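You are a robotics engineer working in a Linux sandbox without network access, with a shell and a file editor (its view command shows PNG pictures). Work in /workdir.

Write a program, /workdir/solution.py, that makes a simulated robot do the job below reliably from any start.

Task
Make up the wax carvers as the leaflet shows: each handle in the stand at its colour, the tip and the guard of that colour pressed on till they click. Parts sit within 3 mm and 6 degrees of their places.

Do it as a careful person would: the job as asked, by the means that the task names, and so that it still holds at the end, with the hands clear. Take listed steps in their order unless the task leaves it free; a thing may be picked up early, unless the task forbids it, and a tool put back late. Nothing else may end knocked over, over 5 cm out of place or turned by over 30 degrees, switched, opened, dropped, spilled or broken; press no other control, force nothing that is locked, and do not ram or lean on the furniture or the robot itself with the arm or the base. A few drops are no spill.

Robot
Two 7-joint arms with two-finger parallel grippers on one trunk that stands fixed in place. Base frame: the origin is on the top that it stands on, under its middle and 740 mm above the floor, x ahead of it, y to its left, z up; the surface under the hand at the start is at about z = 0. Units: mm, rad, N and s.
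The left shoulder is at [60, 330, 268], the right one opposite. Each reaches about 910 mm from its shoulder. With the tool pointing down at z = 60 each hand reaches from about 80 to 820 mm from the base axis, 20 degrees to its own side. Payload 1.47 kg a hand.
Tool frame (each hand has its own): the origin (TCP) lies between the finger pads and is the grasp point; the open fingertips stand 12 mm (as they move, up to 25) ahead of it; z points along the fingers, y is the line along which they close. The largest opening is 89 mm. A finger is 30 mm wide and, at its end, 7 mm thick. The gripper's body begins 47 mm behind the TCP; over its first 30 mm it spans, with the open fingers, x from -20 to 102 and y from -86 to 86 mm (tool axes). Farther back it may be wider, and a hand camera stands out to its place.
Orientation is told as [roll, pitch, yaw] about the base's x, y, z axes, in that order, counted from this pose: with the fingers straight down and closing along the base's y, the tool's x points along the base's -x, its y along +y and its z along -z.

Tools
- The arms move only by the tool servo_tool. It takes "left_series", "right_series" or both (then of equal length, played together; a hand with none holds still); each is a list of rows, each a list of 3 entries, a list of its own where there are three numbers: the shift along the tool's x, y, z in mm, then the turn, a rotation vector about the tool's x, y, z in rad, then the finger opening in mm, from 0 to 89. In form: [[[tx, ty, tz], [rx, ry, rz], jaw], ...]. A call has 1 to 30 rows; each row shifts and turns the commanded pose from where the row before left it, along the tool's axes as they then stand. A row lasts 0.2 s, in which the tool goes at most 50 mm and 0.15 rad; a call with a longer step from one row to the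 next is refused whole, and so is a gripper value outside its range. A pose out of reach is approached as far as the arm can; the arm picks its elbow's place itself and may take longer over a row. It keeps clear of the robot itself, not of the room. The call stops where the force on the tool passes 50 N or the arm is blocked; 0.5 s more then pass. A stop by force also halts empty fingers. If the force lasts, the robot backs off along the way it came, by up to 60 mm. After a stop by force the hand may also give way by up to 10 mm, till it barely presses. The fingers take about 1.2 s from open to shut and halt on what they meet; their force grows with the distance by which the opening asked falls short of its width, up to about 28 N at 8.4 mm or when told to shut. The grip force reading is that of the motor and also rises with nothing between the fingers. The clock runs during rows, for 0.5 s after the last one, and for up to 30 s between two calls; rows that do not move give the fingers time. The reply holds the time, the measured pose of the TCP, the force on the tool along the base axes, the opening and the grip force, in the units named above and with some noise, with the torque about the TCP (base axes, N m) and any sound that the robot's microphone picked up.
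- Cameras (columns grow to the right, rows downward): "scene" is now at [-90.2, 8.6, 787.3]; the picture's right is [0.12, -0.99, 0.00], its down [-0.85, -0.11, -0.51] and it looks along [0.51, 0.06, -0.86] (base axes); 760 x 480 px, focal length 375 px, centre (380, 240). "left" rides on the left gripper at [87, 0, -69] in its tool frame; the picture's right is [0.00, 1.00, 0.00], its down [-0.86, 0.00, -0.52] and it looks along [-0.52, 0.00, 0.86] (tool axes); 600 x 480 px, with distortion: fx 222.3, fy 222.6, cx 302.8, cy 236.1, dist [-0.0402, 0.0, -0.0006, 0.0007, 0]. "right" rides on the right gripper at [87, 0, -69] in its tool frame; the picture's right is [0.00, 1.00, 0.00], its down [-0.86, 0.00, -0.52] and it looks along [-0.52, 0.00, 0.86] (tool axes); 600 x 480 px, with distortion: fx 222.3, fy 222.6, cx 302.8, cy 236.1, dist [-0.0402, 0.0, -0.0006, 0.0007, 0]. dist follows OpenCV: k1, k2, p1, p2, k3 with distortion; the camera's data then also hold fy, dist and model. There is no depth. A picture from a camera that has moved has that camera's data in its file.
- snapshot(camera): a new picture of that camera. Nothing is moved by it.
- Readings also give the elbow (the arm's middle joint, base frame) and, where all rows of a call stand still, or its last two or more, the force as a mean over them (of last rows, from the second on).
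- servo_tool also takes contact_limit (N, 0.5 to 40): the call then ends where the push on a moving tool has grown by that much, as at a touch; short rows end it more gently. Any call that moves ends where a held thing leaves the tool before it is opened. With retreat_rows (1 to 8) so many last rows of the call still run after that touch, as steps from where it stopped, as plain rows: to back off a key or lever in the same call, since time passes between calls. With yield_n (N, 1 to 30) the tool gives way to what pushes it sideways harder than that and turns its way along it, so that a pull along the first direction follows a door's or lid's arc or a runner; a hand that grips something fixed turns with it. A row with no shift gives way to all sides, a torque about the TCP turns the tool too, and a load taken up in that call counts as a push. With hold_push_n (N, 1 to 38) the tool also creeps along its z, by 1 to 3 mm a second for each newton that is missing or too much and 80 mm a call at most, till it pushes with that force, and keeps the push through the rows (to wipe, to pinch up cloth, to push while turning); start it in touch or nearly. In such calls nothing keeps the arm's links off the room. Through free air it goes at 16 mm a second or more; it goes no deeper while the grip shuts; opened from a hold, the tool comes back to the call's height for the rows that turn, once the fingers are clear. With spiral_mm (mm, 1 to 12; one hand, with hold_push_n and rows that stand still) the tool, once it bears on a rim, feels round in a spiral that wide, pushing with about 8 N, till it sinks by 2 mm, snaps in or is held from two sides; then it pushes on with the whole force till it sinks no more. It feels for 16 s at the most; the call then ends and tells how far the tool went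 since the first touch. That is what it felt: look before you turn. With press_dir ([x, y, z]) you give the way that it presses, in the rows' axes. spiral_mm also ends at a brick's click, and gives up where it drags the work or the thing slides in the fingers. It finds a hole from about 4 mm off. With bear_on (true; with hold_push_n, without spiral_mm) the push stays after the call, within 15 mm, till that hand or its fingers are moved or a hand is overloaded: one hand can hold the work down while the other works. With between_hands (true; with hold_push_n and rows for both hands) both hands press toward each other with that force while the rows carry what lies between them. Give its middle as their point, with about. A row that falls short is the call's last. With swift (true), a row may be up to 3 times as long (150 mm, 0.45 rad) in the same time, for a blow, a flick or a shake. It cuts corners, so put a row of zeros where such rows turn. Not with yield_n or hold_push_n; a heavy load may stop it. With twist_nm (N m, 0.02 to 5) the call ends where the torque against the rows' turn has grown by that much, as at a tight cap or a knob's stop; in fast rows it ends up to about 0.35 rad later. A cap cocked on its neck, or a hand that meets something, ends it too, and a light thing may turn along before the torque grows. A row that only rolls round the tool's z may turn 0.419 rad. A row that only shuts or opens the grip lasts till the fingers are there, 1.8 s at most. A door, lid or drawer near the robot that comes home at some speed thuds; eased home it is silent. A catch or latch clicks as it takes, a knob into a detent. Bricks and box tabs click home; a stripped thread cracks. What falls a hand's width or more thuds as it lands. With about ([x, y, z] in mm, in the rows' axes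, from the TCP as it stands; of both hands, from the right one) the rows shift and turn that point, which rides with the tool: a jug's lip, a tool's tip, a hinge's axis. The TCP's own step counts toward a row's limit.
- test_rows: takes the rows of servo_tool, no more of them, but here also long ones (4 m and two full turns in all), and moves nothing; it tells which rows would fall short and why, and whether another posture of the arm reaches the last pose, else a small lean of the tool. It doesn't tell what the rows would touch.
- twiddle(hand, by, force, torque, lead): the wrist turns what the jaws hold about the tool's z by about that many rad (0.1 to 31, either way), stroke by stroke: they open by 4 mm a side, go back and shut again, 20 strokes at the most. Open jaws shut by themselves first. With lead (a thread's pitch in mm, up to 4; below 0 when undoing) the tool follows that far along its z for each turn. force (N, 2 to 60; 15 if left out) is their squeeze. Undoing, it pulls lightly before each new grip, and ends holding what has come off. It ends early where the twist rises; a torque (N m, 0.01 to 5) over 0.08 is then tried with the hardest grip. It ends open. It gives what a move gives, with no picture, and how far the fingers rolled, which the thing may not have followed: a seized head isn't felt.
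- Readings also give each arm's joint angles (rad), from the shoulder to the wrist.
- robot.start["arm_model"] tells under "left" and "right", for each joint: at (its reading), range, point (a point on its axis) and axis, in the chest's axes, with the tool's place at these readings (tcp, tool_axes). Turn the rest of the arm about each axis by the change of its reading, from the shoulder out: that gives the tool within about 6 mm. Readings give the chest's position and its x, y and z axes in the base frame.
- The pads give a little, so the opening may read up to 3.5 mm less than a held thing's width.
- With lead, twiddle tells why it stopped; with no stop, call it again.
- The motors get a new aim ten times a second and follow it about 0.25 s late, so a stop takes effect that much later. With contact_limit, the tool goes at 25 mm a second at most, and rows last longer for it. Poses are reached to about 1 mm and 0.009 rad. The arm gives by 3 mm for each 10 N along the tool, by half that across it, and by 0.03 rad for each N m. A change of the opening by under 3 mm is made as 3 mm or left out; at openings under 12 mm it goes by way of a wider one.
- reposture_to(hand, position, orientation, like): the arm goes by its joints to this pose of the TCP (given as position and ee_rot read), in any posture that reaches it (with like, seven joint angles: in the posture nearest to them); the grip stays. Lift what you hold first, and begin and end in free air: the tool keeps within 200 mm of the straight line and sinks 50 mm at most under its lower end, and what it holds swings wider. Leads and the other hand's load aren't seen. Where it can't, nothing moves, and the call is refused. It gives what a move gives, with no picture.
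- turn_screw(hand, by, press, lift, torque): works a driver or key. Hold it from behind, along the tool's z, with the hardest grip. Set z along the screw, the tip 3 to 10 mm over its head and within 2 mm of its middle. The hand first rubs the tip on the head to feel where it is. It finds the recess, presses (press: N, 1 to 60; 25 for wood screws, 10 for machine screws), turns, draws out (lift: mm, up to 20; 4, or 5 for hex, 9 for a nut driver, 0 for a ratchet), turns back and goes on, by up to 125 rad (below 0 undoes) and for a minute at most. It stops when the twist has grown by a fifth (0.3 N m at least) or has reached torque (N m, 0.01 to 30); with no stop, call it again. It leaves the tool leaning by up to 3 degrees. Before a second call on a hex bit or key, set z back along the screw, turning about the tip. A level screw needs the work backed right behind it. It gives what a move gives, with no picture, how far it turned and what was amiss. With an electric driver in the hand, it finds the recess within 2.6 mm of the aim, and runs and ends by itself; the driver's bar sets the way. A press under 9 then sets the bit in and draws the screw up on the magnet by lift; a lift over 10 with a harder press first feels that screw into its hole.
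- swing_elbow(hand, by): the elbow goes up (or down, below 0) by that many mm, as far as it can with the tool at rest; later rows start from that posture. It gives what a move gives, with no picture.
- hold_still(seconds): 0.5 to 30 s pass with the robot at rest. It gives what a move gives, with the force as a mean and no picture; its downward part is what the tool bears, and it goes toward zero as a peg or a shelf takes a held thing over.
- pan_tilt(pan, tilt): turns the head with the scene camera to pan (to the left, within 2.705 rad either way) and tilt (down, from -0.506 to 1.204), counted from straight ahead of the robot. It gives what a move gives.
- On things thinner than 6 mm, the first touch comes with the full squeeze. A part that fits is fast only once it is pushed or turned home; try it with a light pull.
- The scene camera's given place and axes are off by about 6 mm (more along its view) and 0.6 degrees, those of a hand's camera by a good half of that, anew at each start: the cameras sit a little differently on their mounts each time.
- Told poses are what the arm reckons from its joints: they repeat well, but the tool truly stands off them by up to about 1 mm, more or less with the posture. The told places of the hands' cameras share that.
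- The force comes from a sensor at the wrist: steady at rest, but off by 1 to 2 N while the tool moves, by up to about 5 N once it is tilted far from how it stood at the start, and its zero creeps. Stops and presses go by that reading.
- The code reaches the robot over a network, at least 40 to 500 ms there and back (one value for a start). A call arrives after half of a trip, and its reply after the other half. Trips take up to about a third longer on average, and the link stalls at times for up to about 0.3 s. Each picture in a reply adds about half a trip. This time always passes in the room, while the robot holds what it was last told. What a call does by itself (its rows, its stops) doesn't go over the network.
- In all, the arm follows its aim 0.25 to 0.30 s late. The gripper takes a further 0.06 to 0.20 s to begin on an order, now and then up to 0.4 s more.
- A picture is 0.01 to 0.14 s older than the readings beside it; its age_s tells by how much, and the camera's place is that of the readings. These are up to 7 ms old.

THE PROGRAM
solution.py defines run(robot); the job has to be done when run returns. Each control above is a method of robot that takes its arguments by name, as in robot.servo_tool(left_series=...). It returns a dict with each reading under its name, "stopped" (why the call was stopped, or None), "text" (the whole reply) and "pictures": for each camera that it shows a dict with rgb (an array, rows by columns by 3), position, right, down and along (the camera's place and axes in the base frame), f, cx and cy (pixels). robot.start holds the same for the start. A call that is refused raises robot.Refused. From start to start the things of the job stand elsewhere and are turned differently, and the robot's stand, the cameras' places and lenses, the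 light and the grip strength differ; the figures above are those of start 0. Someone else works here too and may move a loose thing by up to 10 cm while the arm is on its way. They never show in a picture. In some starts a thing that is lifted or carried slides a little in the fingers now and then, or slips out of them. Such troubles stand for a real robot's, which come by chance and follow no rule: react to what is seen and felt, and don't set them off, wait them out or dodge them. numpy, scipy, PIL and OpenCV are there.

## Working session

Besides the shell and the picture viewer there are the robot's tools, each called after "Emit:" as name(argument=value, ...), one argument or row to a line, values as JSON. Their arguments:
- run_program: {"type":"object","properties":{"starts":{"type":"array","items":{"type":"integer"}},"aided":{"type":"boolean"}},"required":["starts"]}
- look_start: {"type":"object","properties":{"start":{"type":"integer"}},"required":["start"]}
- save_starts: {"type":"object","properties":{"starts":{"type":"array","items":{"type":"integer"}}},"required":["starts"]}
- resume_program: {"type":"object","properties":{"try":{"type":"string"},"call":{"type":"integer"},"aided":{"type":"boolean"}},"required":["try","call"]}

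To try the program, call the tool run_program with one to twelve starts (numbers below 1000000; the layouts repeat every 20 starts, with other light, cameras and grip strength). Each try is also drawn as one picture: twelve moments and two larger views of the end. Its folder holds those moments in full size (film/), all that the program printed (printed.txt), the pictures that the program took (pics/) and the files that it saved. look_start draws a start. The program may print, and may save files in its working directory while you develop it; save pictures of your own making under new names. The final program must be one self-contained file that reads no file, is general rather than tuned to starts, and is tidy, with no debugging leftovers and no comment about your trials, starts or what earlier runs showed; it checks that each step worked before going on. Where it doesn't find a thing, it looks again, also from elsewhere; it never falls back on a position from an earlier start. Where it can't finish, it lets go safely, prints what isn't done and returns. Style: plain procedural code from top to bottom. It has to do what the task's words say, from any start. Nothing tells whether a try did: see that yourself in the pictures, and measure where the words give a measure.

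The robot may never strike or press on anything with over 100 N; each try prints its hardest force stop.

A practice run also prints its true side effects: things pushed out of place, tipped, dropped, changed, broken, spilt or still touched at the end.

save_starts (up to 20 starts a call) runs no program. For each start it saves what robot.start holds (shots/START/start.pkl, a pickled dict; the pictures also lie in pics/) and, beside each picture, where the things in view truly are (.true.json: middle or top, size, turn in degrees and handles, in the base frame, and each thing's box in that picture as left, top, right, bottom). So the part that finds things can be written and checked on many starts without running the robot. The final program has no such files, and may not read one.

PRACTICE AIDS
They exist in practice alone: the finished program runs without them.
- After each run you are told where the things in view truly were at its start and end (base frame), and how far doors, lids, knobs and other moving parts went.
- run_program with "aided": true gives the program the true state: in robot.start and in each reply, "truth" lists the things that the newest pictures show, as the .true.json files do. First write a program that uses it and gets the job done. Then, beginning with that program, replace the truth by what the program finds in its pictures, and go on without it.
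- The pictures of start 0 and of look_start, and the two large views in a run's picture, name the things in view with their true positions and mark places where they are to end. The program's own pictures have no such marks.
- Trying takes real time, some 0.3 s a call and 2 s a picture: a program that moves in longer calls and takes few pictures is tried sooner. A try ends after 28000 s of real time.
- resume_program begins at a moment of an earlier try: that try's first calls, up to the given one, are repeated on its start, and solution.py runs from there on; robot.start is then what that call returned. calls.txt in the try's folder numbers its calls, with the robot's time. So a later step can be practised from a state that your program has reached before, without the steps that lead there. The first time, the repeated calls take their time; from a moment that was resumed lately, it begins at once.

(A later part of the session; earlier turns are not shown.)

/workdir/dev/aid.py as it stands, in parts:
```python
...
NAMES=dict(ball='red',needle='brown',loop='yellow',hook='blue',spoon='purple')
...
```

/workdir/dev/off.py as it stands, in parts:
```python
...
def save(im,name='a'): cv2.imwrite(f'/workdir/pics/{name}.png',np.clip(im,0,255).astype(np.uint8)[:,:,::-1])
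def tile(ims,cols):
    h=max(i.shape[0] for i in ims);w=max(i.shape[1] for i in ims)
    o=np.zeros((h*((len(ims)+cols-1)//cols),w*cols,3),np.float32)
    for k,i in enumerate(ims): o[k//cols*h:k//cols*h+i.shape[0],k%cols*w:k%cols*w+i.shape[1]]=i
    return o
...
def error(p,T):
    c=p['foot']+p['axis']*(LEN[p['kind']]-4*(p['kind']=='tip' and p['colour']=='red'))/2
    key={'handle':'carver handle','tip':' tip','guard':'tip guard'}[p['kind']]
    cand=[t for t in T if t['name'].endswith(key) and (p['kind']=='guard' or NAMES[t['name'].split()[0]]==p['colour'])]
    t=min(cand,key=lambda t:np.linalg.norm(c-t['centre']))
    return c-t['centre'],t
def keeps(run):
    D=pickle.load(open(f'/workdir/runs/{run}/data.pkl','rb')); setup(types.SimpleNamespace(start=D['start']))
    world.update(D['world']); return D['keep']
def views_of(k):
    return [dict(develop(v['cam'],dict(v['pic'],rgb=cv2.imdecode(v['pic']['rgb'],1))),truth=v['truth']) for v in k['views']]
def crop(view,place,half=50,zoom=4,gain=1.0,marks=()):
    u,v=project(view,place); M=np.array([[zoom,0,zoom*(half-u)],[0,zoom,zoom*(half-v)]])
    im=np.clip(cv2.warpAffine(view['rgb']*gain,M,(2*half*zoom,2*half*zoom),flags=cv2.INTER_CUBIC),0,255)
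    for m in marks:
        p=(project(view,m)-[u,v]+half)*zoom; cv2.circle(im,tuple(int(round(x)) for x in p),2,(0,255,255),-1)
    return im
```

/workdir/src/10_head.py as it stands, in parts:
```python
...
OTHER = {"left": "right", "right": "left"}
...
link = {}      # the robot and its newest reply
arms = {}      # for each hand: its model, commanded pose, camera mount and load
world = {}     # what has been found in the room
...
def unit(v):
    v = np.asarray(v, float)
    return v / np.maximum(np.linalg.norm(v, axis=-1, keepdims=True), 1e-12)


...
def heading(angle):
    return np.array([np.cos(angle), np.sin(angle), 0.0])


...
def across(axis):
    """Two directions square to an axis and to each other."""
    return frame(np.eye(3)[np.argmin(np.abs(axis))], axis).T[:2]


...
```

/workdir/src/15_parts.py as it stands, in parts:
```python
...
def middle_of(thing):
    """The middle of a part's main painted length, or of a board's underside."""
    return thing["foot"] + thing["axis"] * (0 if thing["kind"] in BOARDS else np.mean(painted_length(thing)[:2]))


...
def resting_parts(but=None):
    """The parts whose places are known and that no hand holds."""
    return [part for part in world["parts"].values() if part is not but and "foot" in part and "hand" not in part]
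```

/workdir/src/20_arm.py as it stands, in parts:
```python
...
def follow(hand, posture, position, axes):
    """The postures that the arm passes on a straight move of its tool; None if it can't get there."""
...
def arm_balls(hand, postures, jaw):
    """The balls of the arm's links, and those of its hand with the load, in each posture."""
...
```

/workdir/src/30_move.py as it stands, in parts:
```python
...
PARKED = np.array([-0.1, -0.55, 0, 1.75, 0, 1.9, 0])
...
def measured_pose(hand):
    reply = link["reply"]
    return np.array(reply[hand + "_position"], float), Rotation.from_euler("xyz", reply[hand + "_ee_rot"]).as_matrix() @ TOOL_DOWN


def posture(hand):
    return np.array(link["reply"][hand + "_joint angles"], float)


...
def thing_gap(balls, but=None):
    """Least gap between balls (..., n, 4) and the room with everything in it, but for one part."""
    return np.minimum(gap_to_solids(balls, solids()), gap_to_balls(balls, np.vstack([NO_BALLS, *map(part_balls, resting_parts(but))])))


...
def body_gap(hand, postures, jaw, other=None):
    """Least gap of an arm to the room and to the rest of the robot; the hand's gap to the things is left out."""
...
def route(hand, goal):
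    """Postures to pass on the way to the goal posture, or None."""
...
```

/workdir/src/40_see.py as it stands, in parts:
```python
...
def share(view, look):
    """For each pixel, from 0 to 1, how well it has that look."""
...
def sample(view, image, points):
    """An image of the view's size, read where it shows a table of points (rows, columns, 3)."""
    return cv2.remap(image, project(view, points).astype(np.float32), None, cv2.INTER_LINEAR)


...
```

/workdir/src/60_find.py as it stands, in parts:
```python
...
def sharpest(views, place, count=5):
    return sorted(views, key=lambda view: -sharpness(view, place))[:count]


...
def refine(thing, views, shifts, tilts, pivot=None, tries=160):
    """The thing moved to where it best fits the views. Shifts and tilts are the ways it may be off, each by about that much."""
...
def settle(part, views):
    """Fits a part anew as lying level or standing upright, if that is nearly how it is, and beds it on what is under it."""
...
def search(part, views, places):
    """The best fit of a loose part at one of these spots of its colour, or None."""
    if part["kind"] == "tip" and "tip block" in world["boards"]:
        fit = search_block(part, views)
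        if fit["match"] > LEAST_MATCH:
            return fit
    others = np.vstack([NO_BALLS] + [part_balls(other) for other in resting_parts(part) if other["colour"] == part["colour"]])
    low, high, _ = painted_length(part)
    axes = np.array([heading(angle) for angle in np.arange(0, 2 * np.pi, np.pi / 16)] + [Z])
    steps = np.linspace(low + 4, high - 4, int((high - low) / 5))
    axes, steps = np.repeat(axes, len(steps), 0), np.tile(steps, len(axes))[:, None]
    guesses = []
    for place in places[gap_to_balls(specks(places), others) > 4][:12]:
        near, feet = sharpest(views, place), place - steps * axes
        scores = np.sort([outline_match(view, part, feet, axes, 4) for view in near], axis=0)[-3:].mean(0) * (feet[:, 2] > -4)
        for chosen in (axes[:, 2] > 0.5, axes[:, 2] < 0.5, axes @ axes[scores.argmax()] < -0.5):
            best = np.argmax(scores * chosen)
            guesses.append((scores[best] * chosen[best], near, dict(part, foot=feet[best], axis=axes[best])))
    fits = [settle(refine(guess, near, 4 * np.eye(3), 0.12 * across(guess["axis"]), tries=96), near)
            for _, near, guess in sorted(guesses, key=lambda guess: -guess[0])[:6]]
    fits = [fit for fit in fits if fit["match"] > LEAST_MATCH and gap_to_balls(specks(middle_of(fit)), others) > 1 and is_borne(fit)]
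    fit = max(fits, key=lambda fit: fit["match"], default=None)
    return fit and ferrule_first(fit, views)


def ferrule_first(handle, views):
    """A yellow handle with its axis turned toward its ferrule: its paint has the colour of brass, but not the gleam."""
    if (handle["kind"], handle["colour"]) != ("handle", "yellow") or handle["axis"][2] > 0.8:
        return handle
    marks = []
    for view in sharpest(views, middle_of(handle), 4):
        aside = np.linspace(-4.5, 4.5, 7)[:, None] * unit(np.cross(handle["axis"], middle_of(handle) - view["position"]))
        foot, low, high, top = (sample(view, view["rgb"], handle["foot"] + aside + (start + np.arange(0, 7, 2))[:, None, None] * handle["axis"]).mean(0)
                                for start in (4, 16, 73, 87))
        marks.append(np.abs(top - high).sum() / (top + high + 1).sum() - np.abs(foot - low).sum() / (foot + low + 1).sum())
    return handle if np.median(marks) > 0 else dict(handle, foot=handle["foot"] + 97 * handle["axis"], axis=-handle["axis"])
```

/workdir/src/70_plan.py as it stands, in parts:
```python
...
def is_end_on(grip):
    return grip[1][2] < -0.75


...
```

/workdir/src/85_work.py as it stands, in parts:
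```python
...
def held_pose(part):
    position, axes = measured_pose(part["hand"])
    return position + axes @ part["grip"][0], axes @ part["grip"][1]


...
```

View /workdir/pics/a.png

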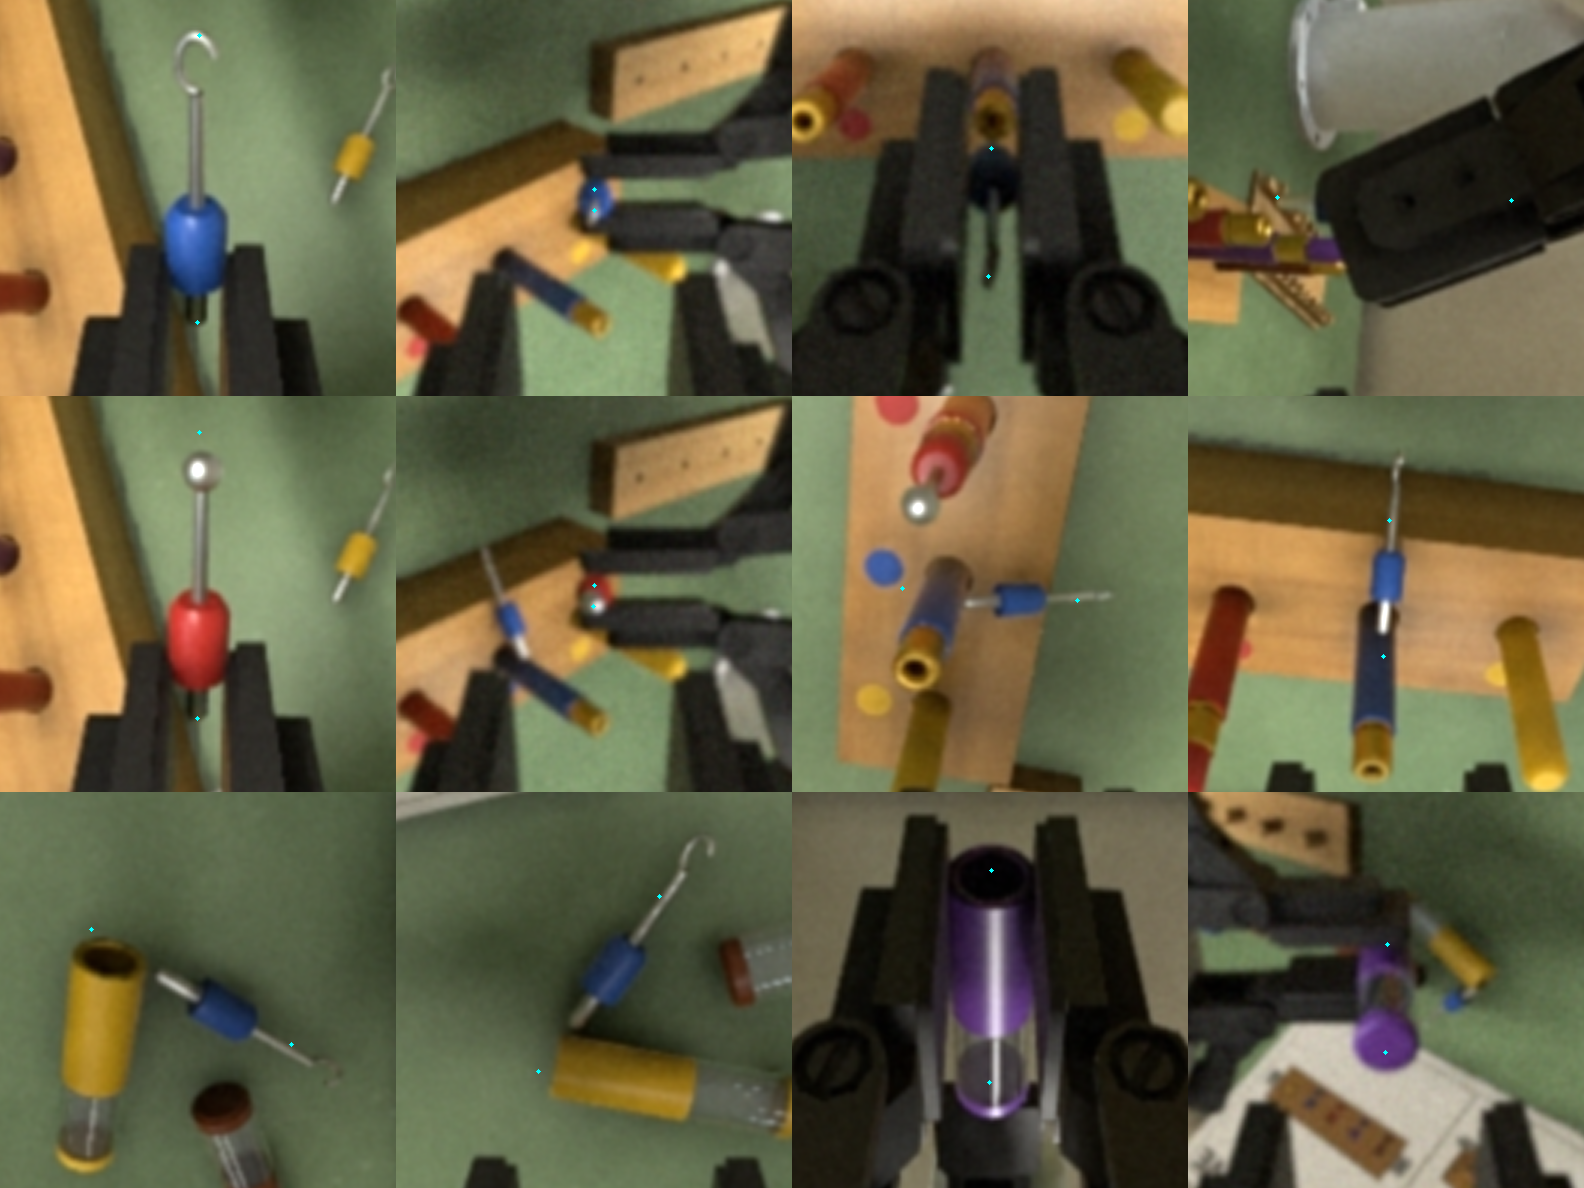

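```bash
cd /workdir; cat dev/aid.py | head -30; cat > dev/v2.py <<'EOF'
exec(open('/workdir/dev/off.py').read())
for run,c in (('016_start2',470),('016_start0',759),('016_start0',736)):
    K=keeps(run)
    for k in K:
        if k['tag']=='held' and round(k['clock'])==c:
            link['reply']=dict(k['reply']); p=k['part']; h=p['hand']; w=OTHER[h]
            for q in world['parts'].values():
                if q['kind']!='handle': q.pop('foot',None)
                else: q.update(foot=k['holes'][h][world['hole'][q['colour']]]*[1,1,0]+10*Z,axis=Z)
            arms[w]['jaw']=link['reply'][w+'_width']; arms[h]['jaw']=28
            pos,ax=measured_pose(h)
            for rise in (0,32,60):
                link['reply'][h+'_joint angles']=follow(h,k['reply'][h+'_joint angles'],pos+rise*Z,ax)[-1]
                q=posture(w)[None]
                print(run,rise,posture(w),body_gap(w,q,arms[w]['jaw']),thing_gap(arm_balls(w,q,arms[w]['jaw'])[1]),measured_pose(w)[0],measured_pose(w)[1][:,2])
                t=time.time(); r=route(w,PARKED); print('  watcher',None if r is None else len(r),time.time()-t)
                t=time.time(); r=route(h,PARKED); print('  holder',None if r is None else len(r),time.time()-t)
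EOF
python dev/v2.py
```

```text
import pickle
def setup(robot):
    link.clear(); arms.clear(); world.clear()
    link.update(robot=robot, reply=robot.start, clicked=False)
    if 'arm_model' not in robot.start: robot.start['arm_model']=pickle.load(open('/workdir/shots/1/start.pkl','rb'))['arm_model']
    world.update(parts={}, boards={}, solids={"table": np.array([[0, 0, 1, 0.0]])}, casts={}, mounts={})
    for h in HANDS:
        read_arm_model(h); arms[h].update(aim=measured_pose(h), jaw=89.0)
NAMES=dict(ball='red',needle='brown',loop='yellow',hook='blue',spoon='purple')
def truth(cam='scene'):
    return link['robot'].snapshot(camera=cam)['truth']
def brief(r=None):
    r=r or link['reply']
    print('   |', ' | '.join(l for l in r['text'].split('\n') if not any(k in l for k in('joint','elbow','chest','head pan','ee_rot'))))
def leaflet_solid(front, angle):
    n=heading(angle); s=heading(angle+np.pi/2); lean=np.radians(25)
    face=-n*np.cos(lean)+Z*np.sin(lean)
    return np.array([[*face, face@front],[*s,s@front+210],[*-s,-s@front+210],[0,0,1,267],[*n,n@front+195]])
def camera_pose(camera_position, axes):
    return np.asarray(camera_position,float)-axes@np.array([87,0,-69.]), axes
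def tool_axes(yaw, lean=0.0):
    """yaw: heading of the camera's side; lean: the camera's side is lowered (fingers swing to the camera's side when below 0)"""
    return frame(heading(yaw), -Z) @ turn(lean*Y)
016_start2 0 [ 2.12 -0.27  0.22  3.08 -0.9   1.49  2.85] [37.69] [72.89] [171.3 162.5 136.5] [ 0.96 -0.14 -0.23]
  watcher None 0.7246627807617188
  holder 1 0.009395360946655273
016_start2 32 [ 2.12 -0.27  0.22  3.08 -0.9   1.49  2.85] [37.69] [72.89] [171.3 162.5 136.5] [ 0.96 -0.14 -0.23]
  watcher None 0.7978343963623047
  holder 1 0.007871389389038086
016_start2 60 [ 2.12 -0.27  0.22  3.08 -0.9   1.49  2.85] [37.69] [72.89] [171.3 162.5 136.5] [ 0.96 -0.14 -0.23]
  watcher None 0.6074073314666748
  holder 1 0.008126020431518555
016_start0 0 [ 0.94  0.13  0.85  2.03 -0.79  1.44 -0.91] [28.17] [145.08] [ 130.7 -112.2  232.1] [ 0.68  0.1  -0.73]
  watcher None 0.6071305274963379
  holder 1 0.0065784454345703125
016_start0 32 [ 0.94  0.13  0.85  2.03 -0.79  1.44 -0.91] [28.17] [145.08] [ 130.7 -112.2  232.1] [ 0.68  0.1  -0.73]
  watcher None 0.7415826320648193
  holder 1 0.006430625915527344
016_start0 60 [ 0.94  0.13  0.85  2.03 -0.79  1.44 -0.91] [28.17] [145.08] [ 130.7 -112.2  232.1] [ 0.68  0.1  -0.73]
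  watcher None 0.681180477142334
  holder 1 0.0060350894927978516
```

```bash
cd /workdir; python - <<'EOF'
import re
s=open('src/60_find.py').read()
i=s.index('def ferrule_first')
s=s[:i]+'''def right_way_round(part, views):
    """A lying part, turned end for end if the views show it the other way round."""
    middle = middle_of(part)
    if part["axis"][2] > 0.8 or part["kind"] == "guard" or part["kind"] == "handle" and part["colour"] != "yellow":
        return part
    if part["kind"] == "tip":
        lead, pivot = stem_side(part, sharpest(views, middle, 4)), middle
    else:
        fellows = [other["axis"] @ part["axis"] for other in resting_parts() if other["kind"] == "handle" and other["colour"] != "yellow"
                   and abs(other["axis"] @ part["axis"]) > 0.98 and abs(other["foot"][2] - part["foot"][2]) < 3 < part["foot"][2] - 15]
        lead, pivot = sum(fellows) or gleam_side(part, sharpest(views, middle, 4)), part["foot"] + 48.5 * part["axis"]
    return part if lead > 0 else dict(part, foot=2 * pivot - part["foot"], axis=-part["axis"])


def strip(view, part, alongs, asides):
    """The colours on a grid that lies along a part's axis and faces the camera."""
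    side = unit(np.cross(part["axis"], middle_of(part) - view["position"]))
    return sample(view, view["rgb"], part["foot"] + np.asarray(alongs)[:, None, None] * part["axis"] + np.asarray(asides)[:, None] * side)


def stem_side(tip, views):
    """Above 0 if a tip's long stem is seen where its axis points, below 0 if on the other side of its collar."""
    def streak(view, alongs):
        light = np.log(strip(view, tip, alongs, np.arange(-6, 6.1, 0.5)) + 15)
        left, centre, right = light[:, :-12], light[:, 6:-6], light[:, 12:]
        return np.median(np.minimum(np.abs(centre - left), np.abs(centre - right)).sum(-1).max(1))
    beyond = np.arange(20, 31.0)
    return sum(streak(view, 18 + beyond) - streak(view, 18 - beyond) for view in views)


def gleam_side(handle, views):
    """Above 0 if the end that a yellow handle's axis points to is the ferrule, which has the paint's colour but not its evenness."""
    marks = []
    for view in views:
        foot, low, high, top = (strip(view, handle, start + np.arange(0, 7, 2), np.linspace(-5.5, 5.5, 9)).mean(0) for start in (4, 16, 73, 87))
        marks.append(np.abs(top - high).sum() / (top + high + 1).sum() - np.abs(foot - low).sum() / (foot + low + 1).sum())
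    return np.mean(marks)


def find_socket(view, top, axis):
    """Where the view shows the dark socket in a ferrule's end, within 5 mm of this place; else None."""
    steps, (first, second) = np.arange(-10, 10.1, 0.25), across(axis)
    grid = top + steps[:, None, None] * first + steps[:, None] * second
    light = sample(view, view["rgb"], grid)[..., :2].mean(-1)
    brass = sample(view, np.maximum(share(view, "brass"), share(view, "wood")), grid)
    soft, ring = ndimage.gaussian_filter(np.log(light + 8), 1.5), [np.round(15 * heading(angle)[:2]).astype(int) for angle in np.arange(12) * np.pi / 6]
    darker = np.sort([np.roll(soft, shift, (0, 1)) for shift in ring], axis=0)[1] - ndimage.gaussian_filter(soft, 2.5)
    darker *= (np.mean([np.roll(brass, shift, (0, 1)) for shift in ring], axis=0) > 0.4) * (np.linalg.norm(grid - top, axis=-1) < 5)
    link["dbg"] = darker.max()
    if darker.max() < 0.25:
        return None
    centre = grid[np.unravel_index(darker.argmax(), darker.shape)]
    for _ in range(3):
        radius = np.linalg.norm(grid - centre, axis=-1)
        rim, pit = np.percentile(light[np.abs(radius - 3.75) < 0.4], 25), light[radius < 1.5].min()
        weights = np.clip((rim - light) / max(rim - pit, 1) - 0.3, 0, 0.3) * (radius < 3.2) + 1e-9 * (radius < 1)
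        centre = (weights[..., None] * grid).sum((0, 1)) / weights.sum()
    return centre
'''
s=s.replace("return fit and ferrule_first(fit, views)","return fit and right_way_round(fit, views)")
open('src/60_find.py','w').write(s)
EOF
cat > dev/v2.py <<'EOF'
exec(open('/workdir/dev/off.py').read())
ims=[]
for run in ('016_start0','016_start2'):
    K=keeps(run); seen=set()
    for k in K:
        p=k['part']
        if k['tag']=='held' and p['kind']!='guard':
            link['reply']=k['reply']; f,a=held_pose(p); V=None
            hole=k['holes'][p['hand']][world['hole'][p['colour']]]*[1,1,0]
            if p['kind']=='handle' and not is_end_on(p['grip']): V=views_of(k); v=V[1]; top=f+97*a; ax=a
            elif p['kind']=='tip' and is_end_on(p['grip']) and (p['colour'],p['tries']) not in seen and p['tries']<3: V=views_of(k); v=V[0]; top=hole+107*Z; ax=Z; seen.add((p['colour'],p['tries']))
            if V:
                c=find_socket(v,top,ax); print(run[4:],round(k['clock']),p['kind'],p['colour'],round(float(link['dbg']),2),None if c is None else c-top)
                ims.append(crop(v,top,16,6,gain=1.3,marks=[] if c is None else [c]))
        if k['tag']=='refresh' and p['kind']=='tip' and p['axis'][2]<0.8:
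            V=views_of(k); q=settle(refine(p,V,2.5*np.eye(3),0.05*across(p['axis'])),V); T=[t for v in V for t in v['truth']]
            if any(t['name']==[n for n,c in NAMES.items() if c==p['colour']][0]+' tip' for t in T): print('   stem',p['colour'],round(float(stem_side(q,V)),2),round(np.linalg.norm(error(q,T)[0]),1))
        if k['tag']=='refresh' and p['kind']=='handle' and p['colour']=='yellow':
            V=views_of(k); q=settle(refine(p,V,2.5*np.eye(3),0.05*across(p['axis'])),V); print('   gleam',gleam_side(q,V))
save(tile(ims,8))
EOF
python dev/v2.py
```

```text
start0 119 handle red 0.86 [ 0.91 -0.11  0.11]
start0 179 handle brown 0.88 [ 0.1  -0.12  0.12]
   gleam -0.029545877
start0 256 handle yellow -0.0 None
start0 321 handle blue 0.87 [ 0.85  0.49 -0.49]
start0 375 handle purple 0.3 [-0.02 -1.99 -0.83]
start0 444 tip red 1.42 [0.2  0.26 0.  ]
start0 556 tip yellow -0.0 None
start0 665 tip yellow 0.05 None
start0 941 tip blue 1.6 [-0.19 -0.27  0.  ]
start0 1015 tip purple 1.28 [-0.11 -0.32  0.  ]
   stem blue 1.99 0.5
start0 1083 tip blue 0.55 [-0.51  0.32  0.  ]
   stem red 2.52 1.1
start0 1166 tip red 0.88 [ 0.3  -0.97  0.  ]
   stem blue -1.42 16.7
   stem brown 1.25 1.6
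   stem brown 0.62 4.5
   stem brown 1.33 5.1
   stem brown 1.28 1.7
   stem blue -0.89 17.8
   stem brown 1.16 1.5
   stem blue -0.56 17.6
   stem brown 1.24 1.5
   stem blue -0.65 17.7
start2 111 handle red 1.21 [-1.17 -0.24 -0.23]
start2 168 handle brown 1.08 [ 0.65 -0.42 -0.42]
   gleam 0.093734324
start2 224 handle yellow 1.15 [-0.85  0.03  0.03]
start2 282 handle blue 1.19 [ 0.6  -0.33 -0.33]
start2 342 handle purple 1.12 [-0.06 -1.74 -1.73]
start2 411 tip red 1.51 [-0.53  0.06  0.  ]
start2 470 tip brown 1.2 [ 0.37 -0.    0.  ]
```

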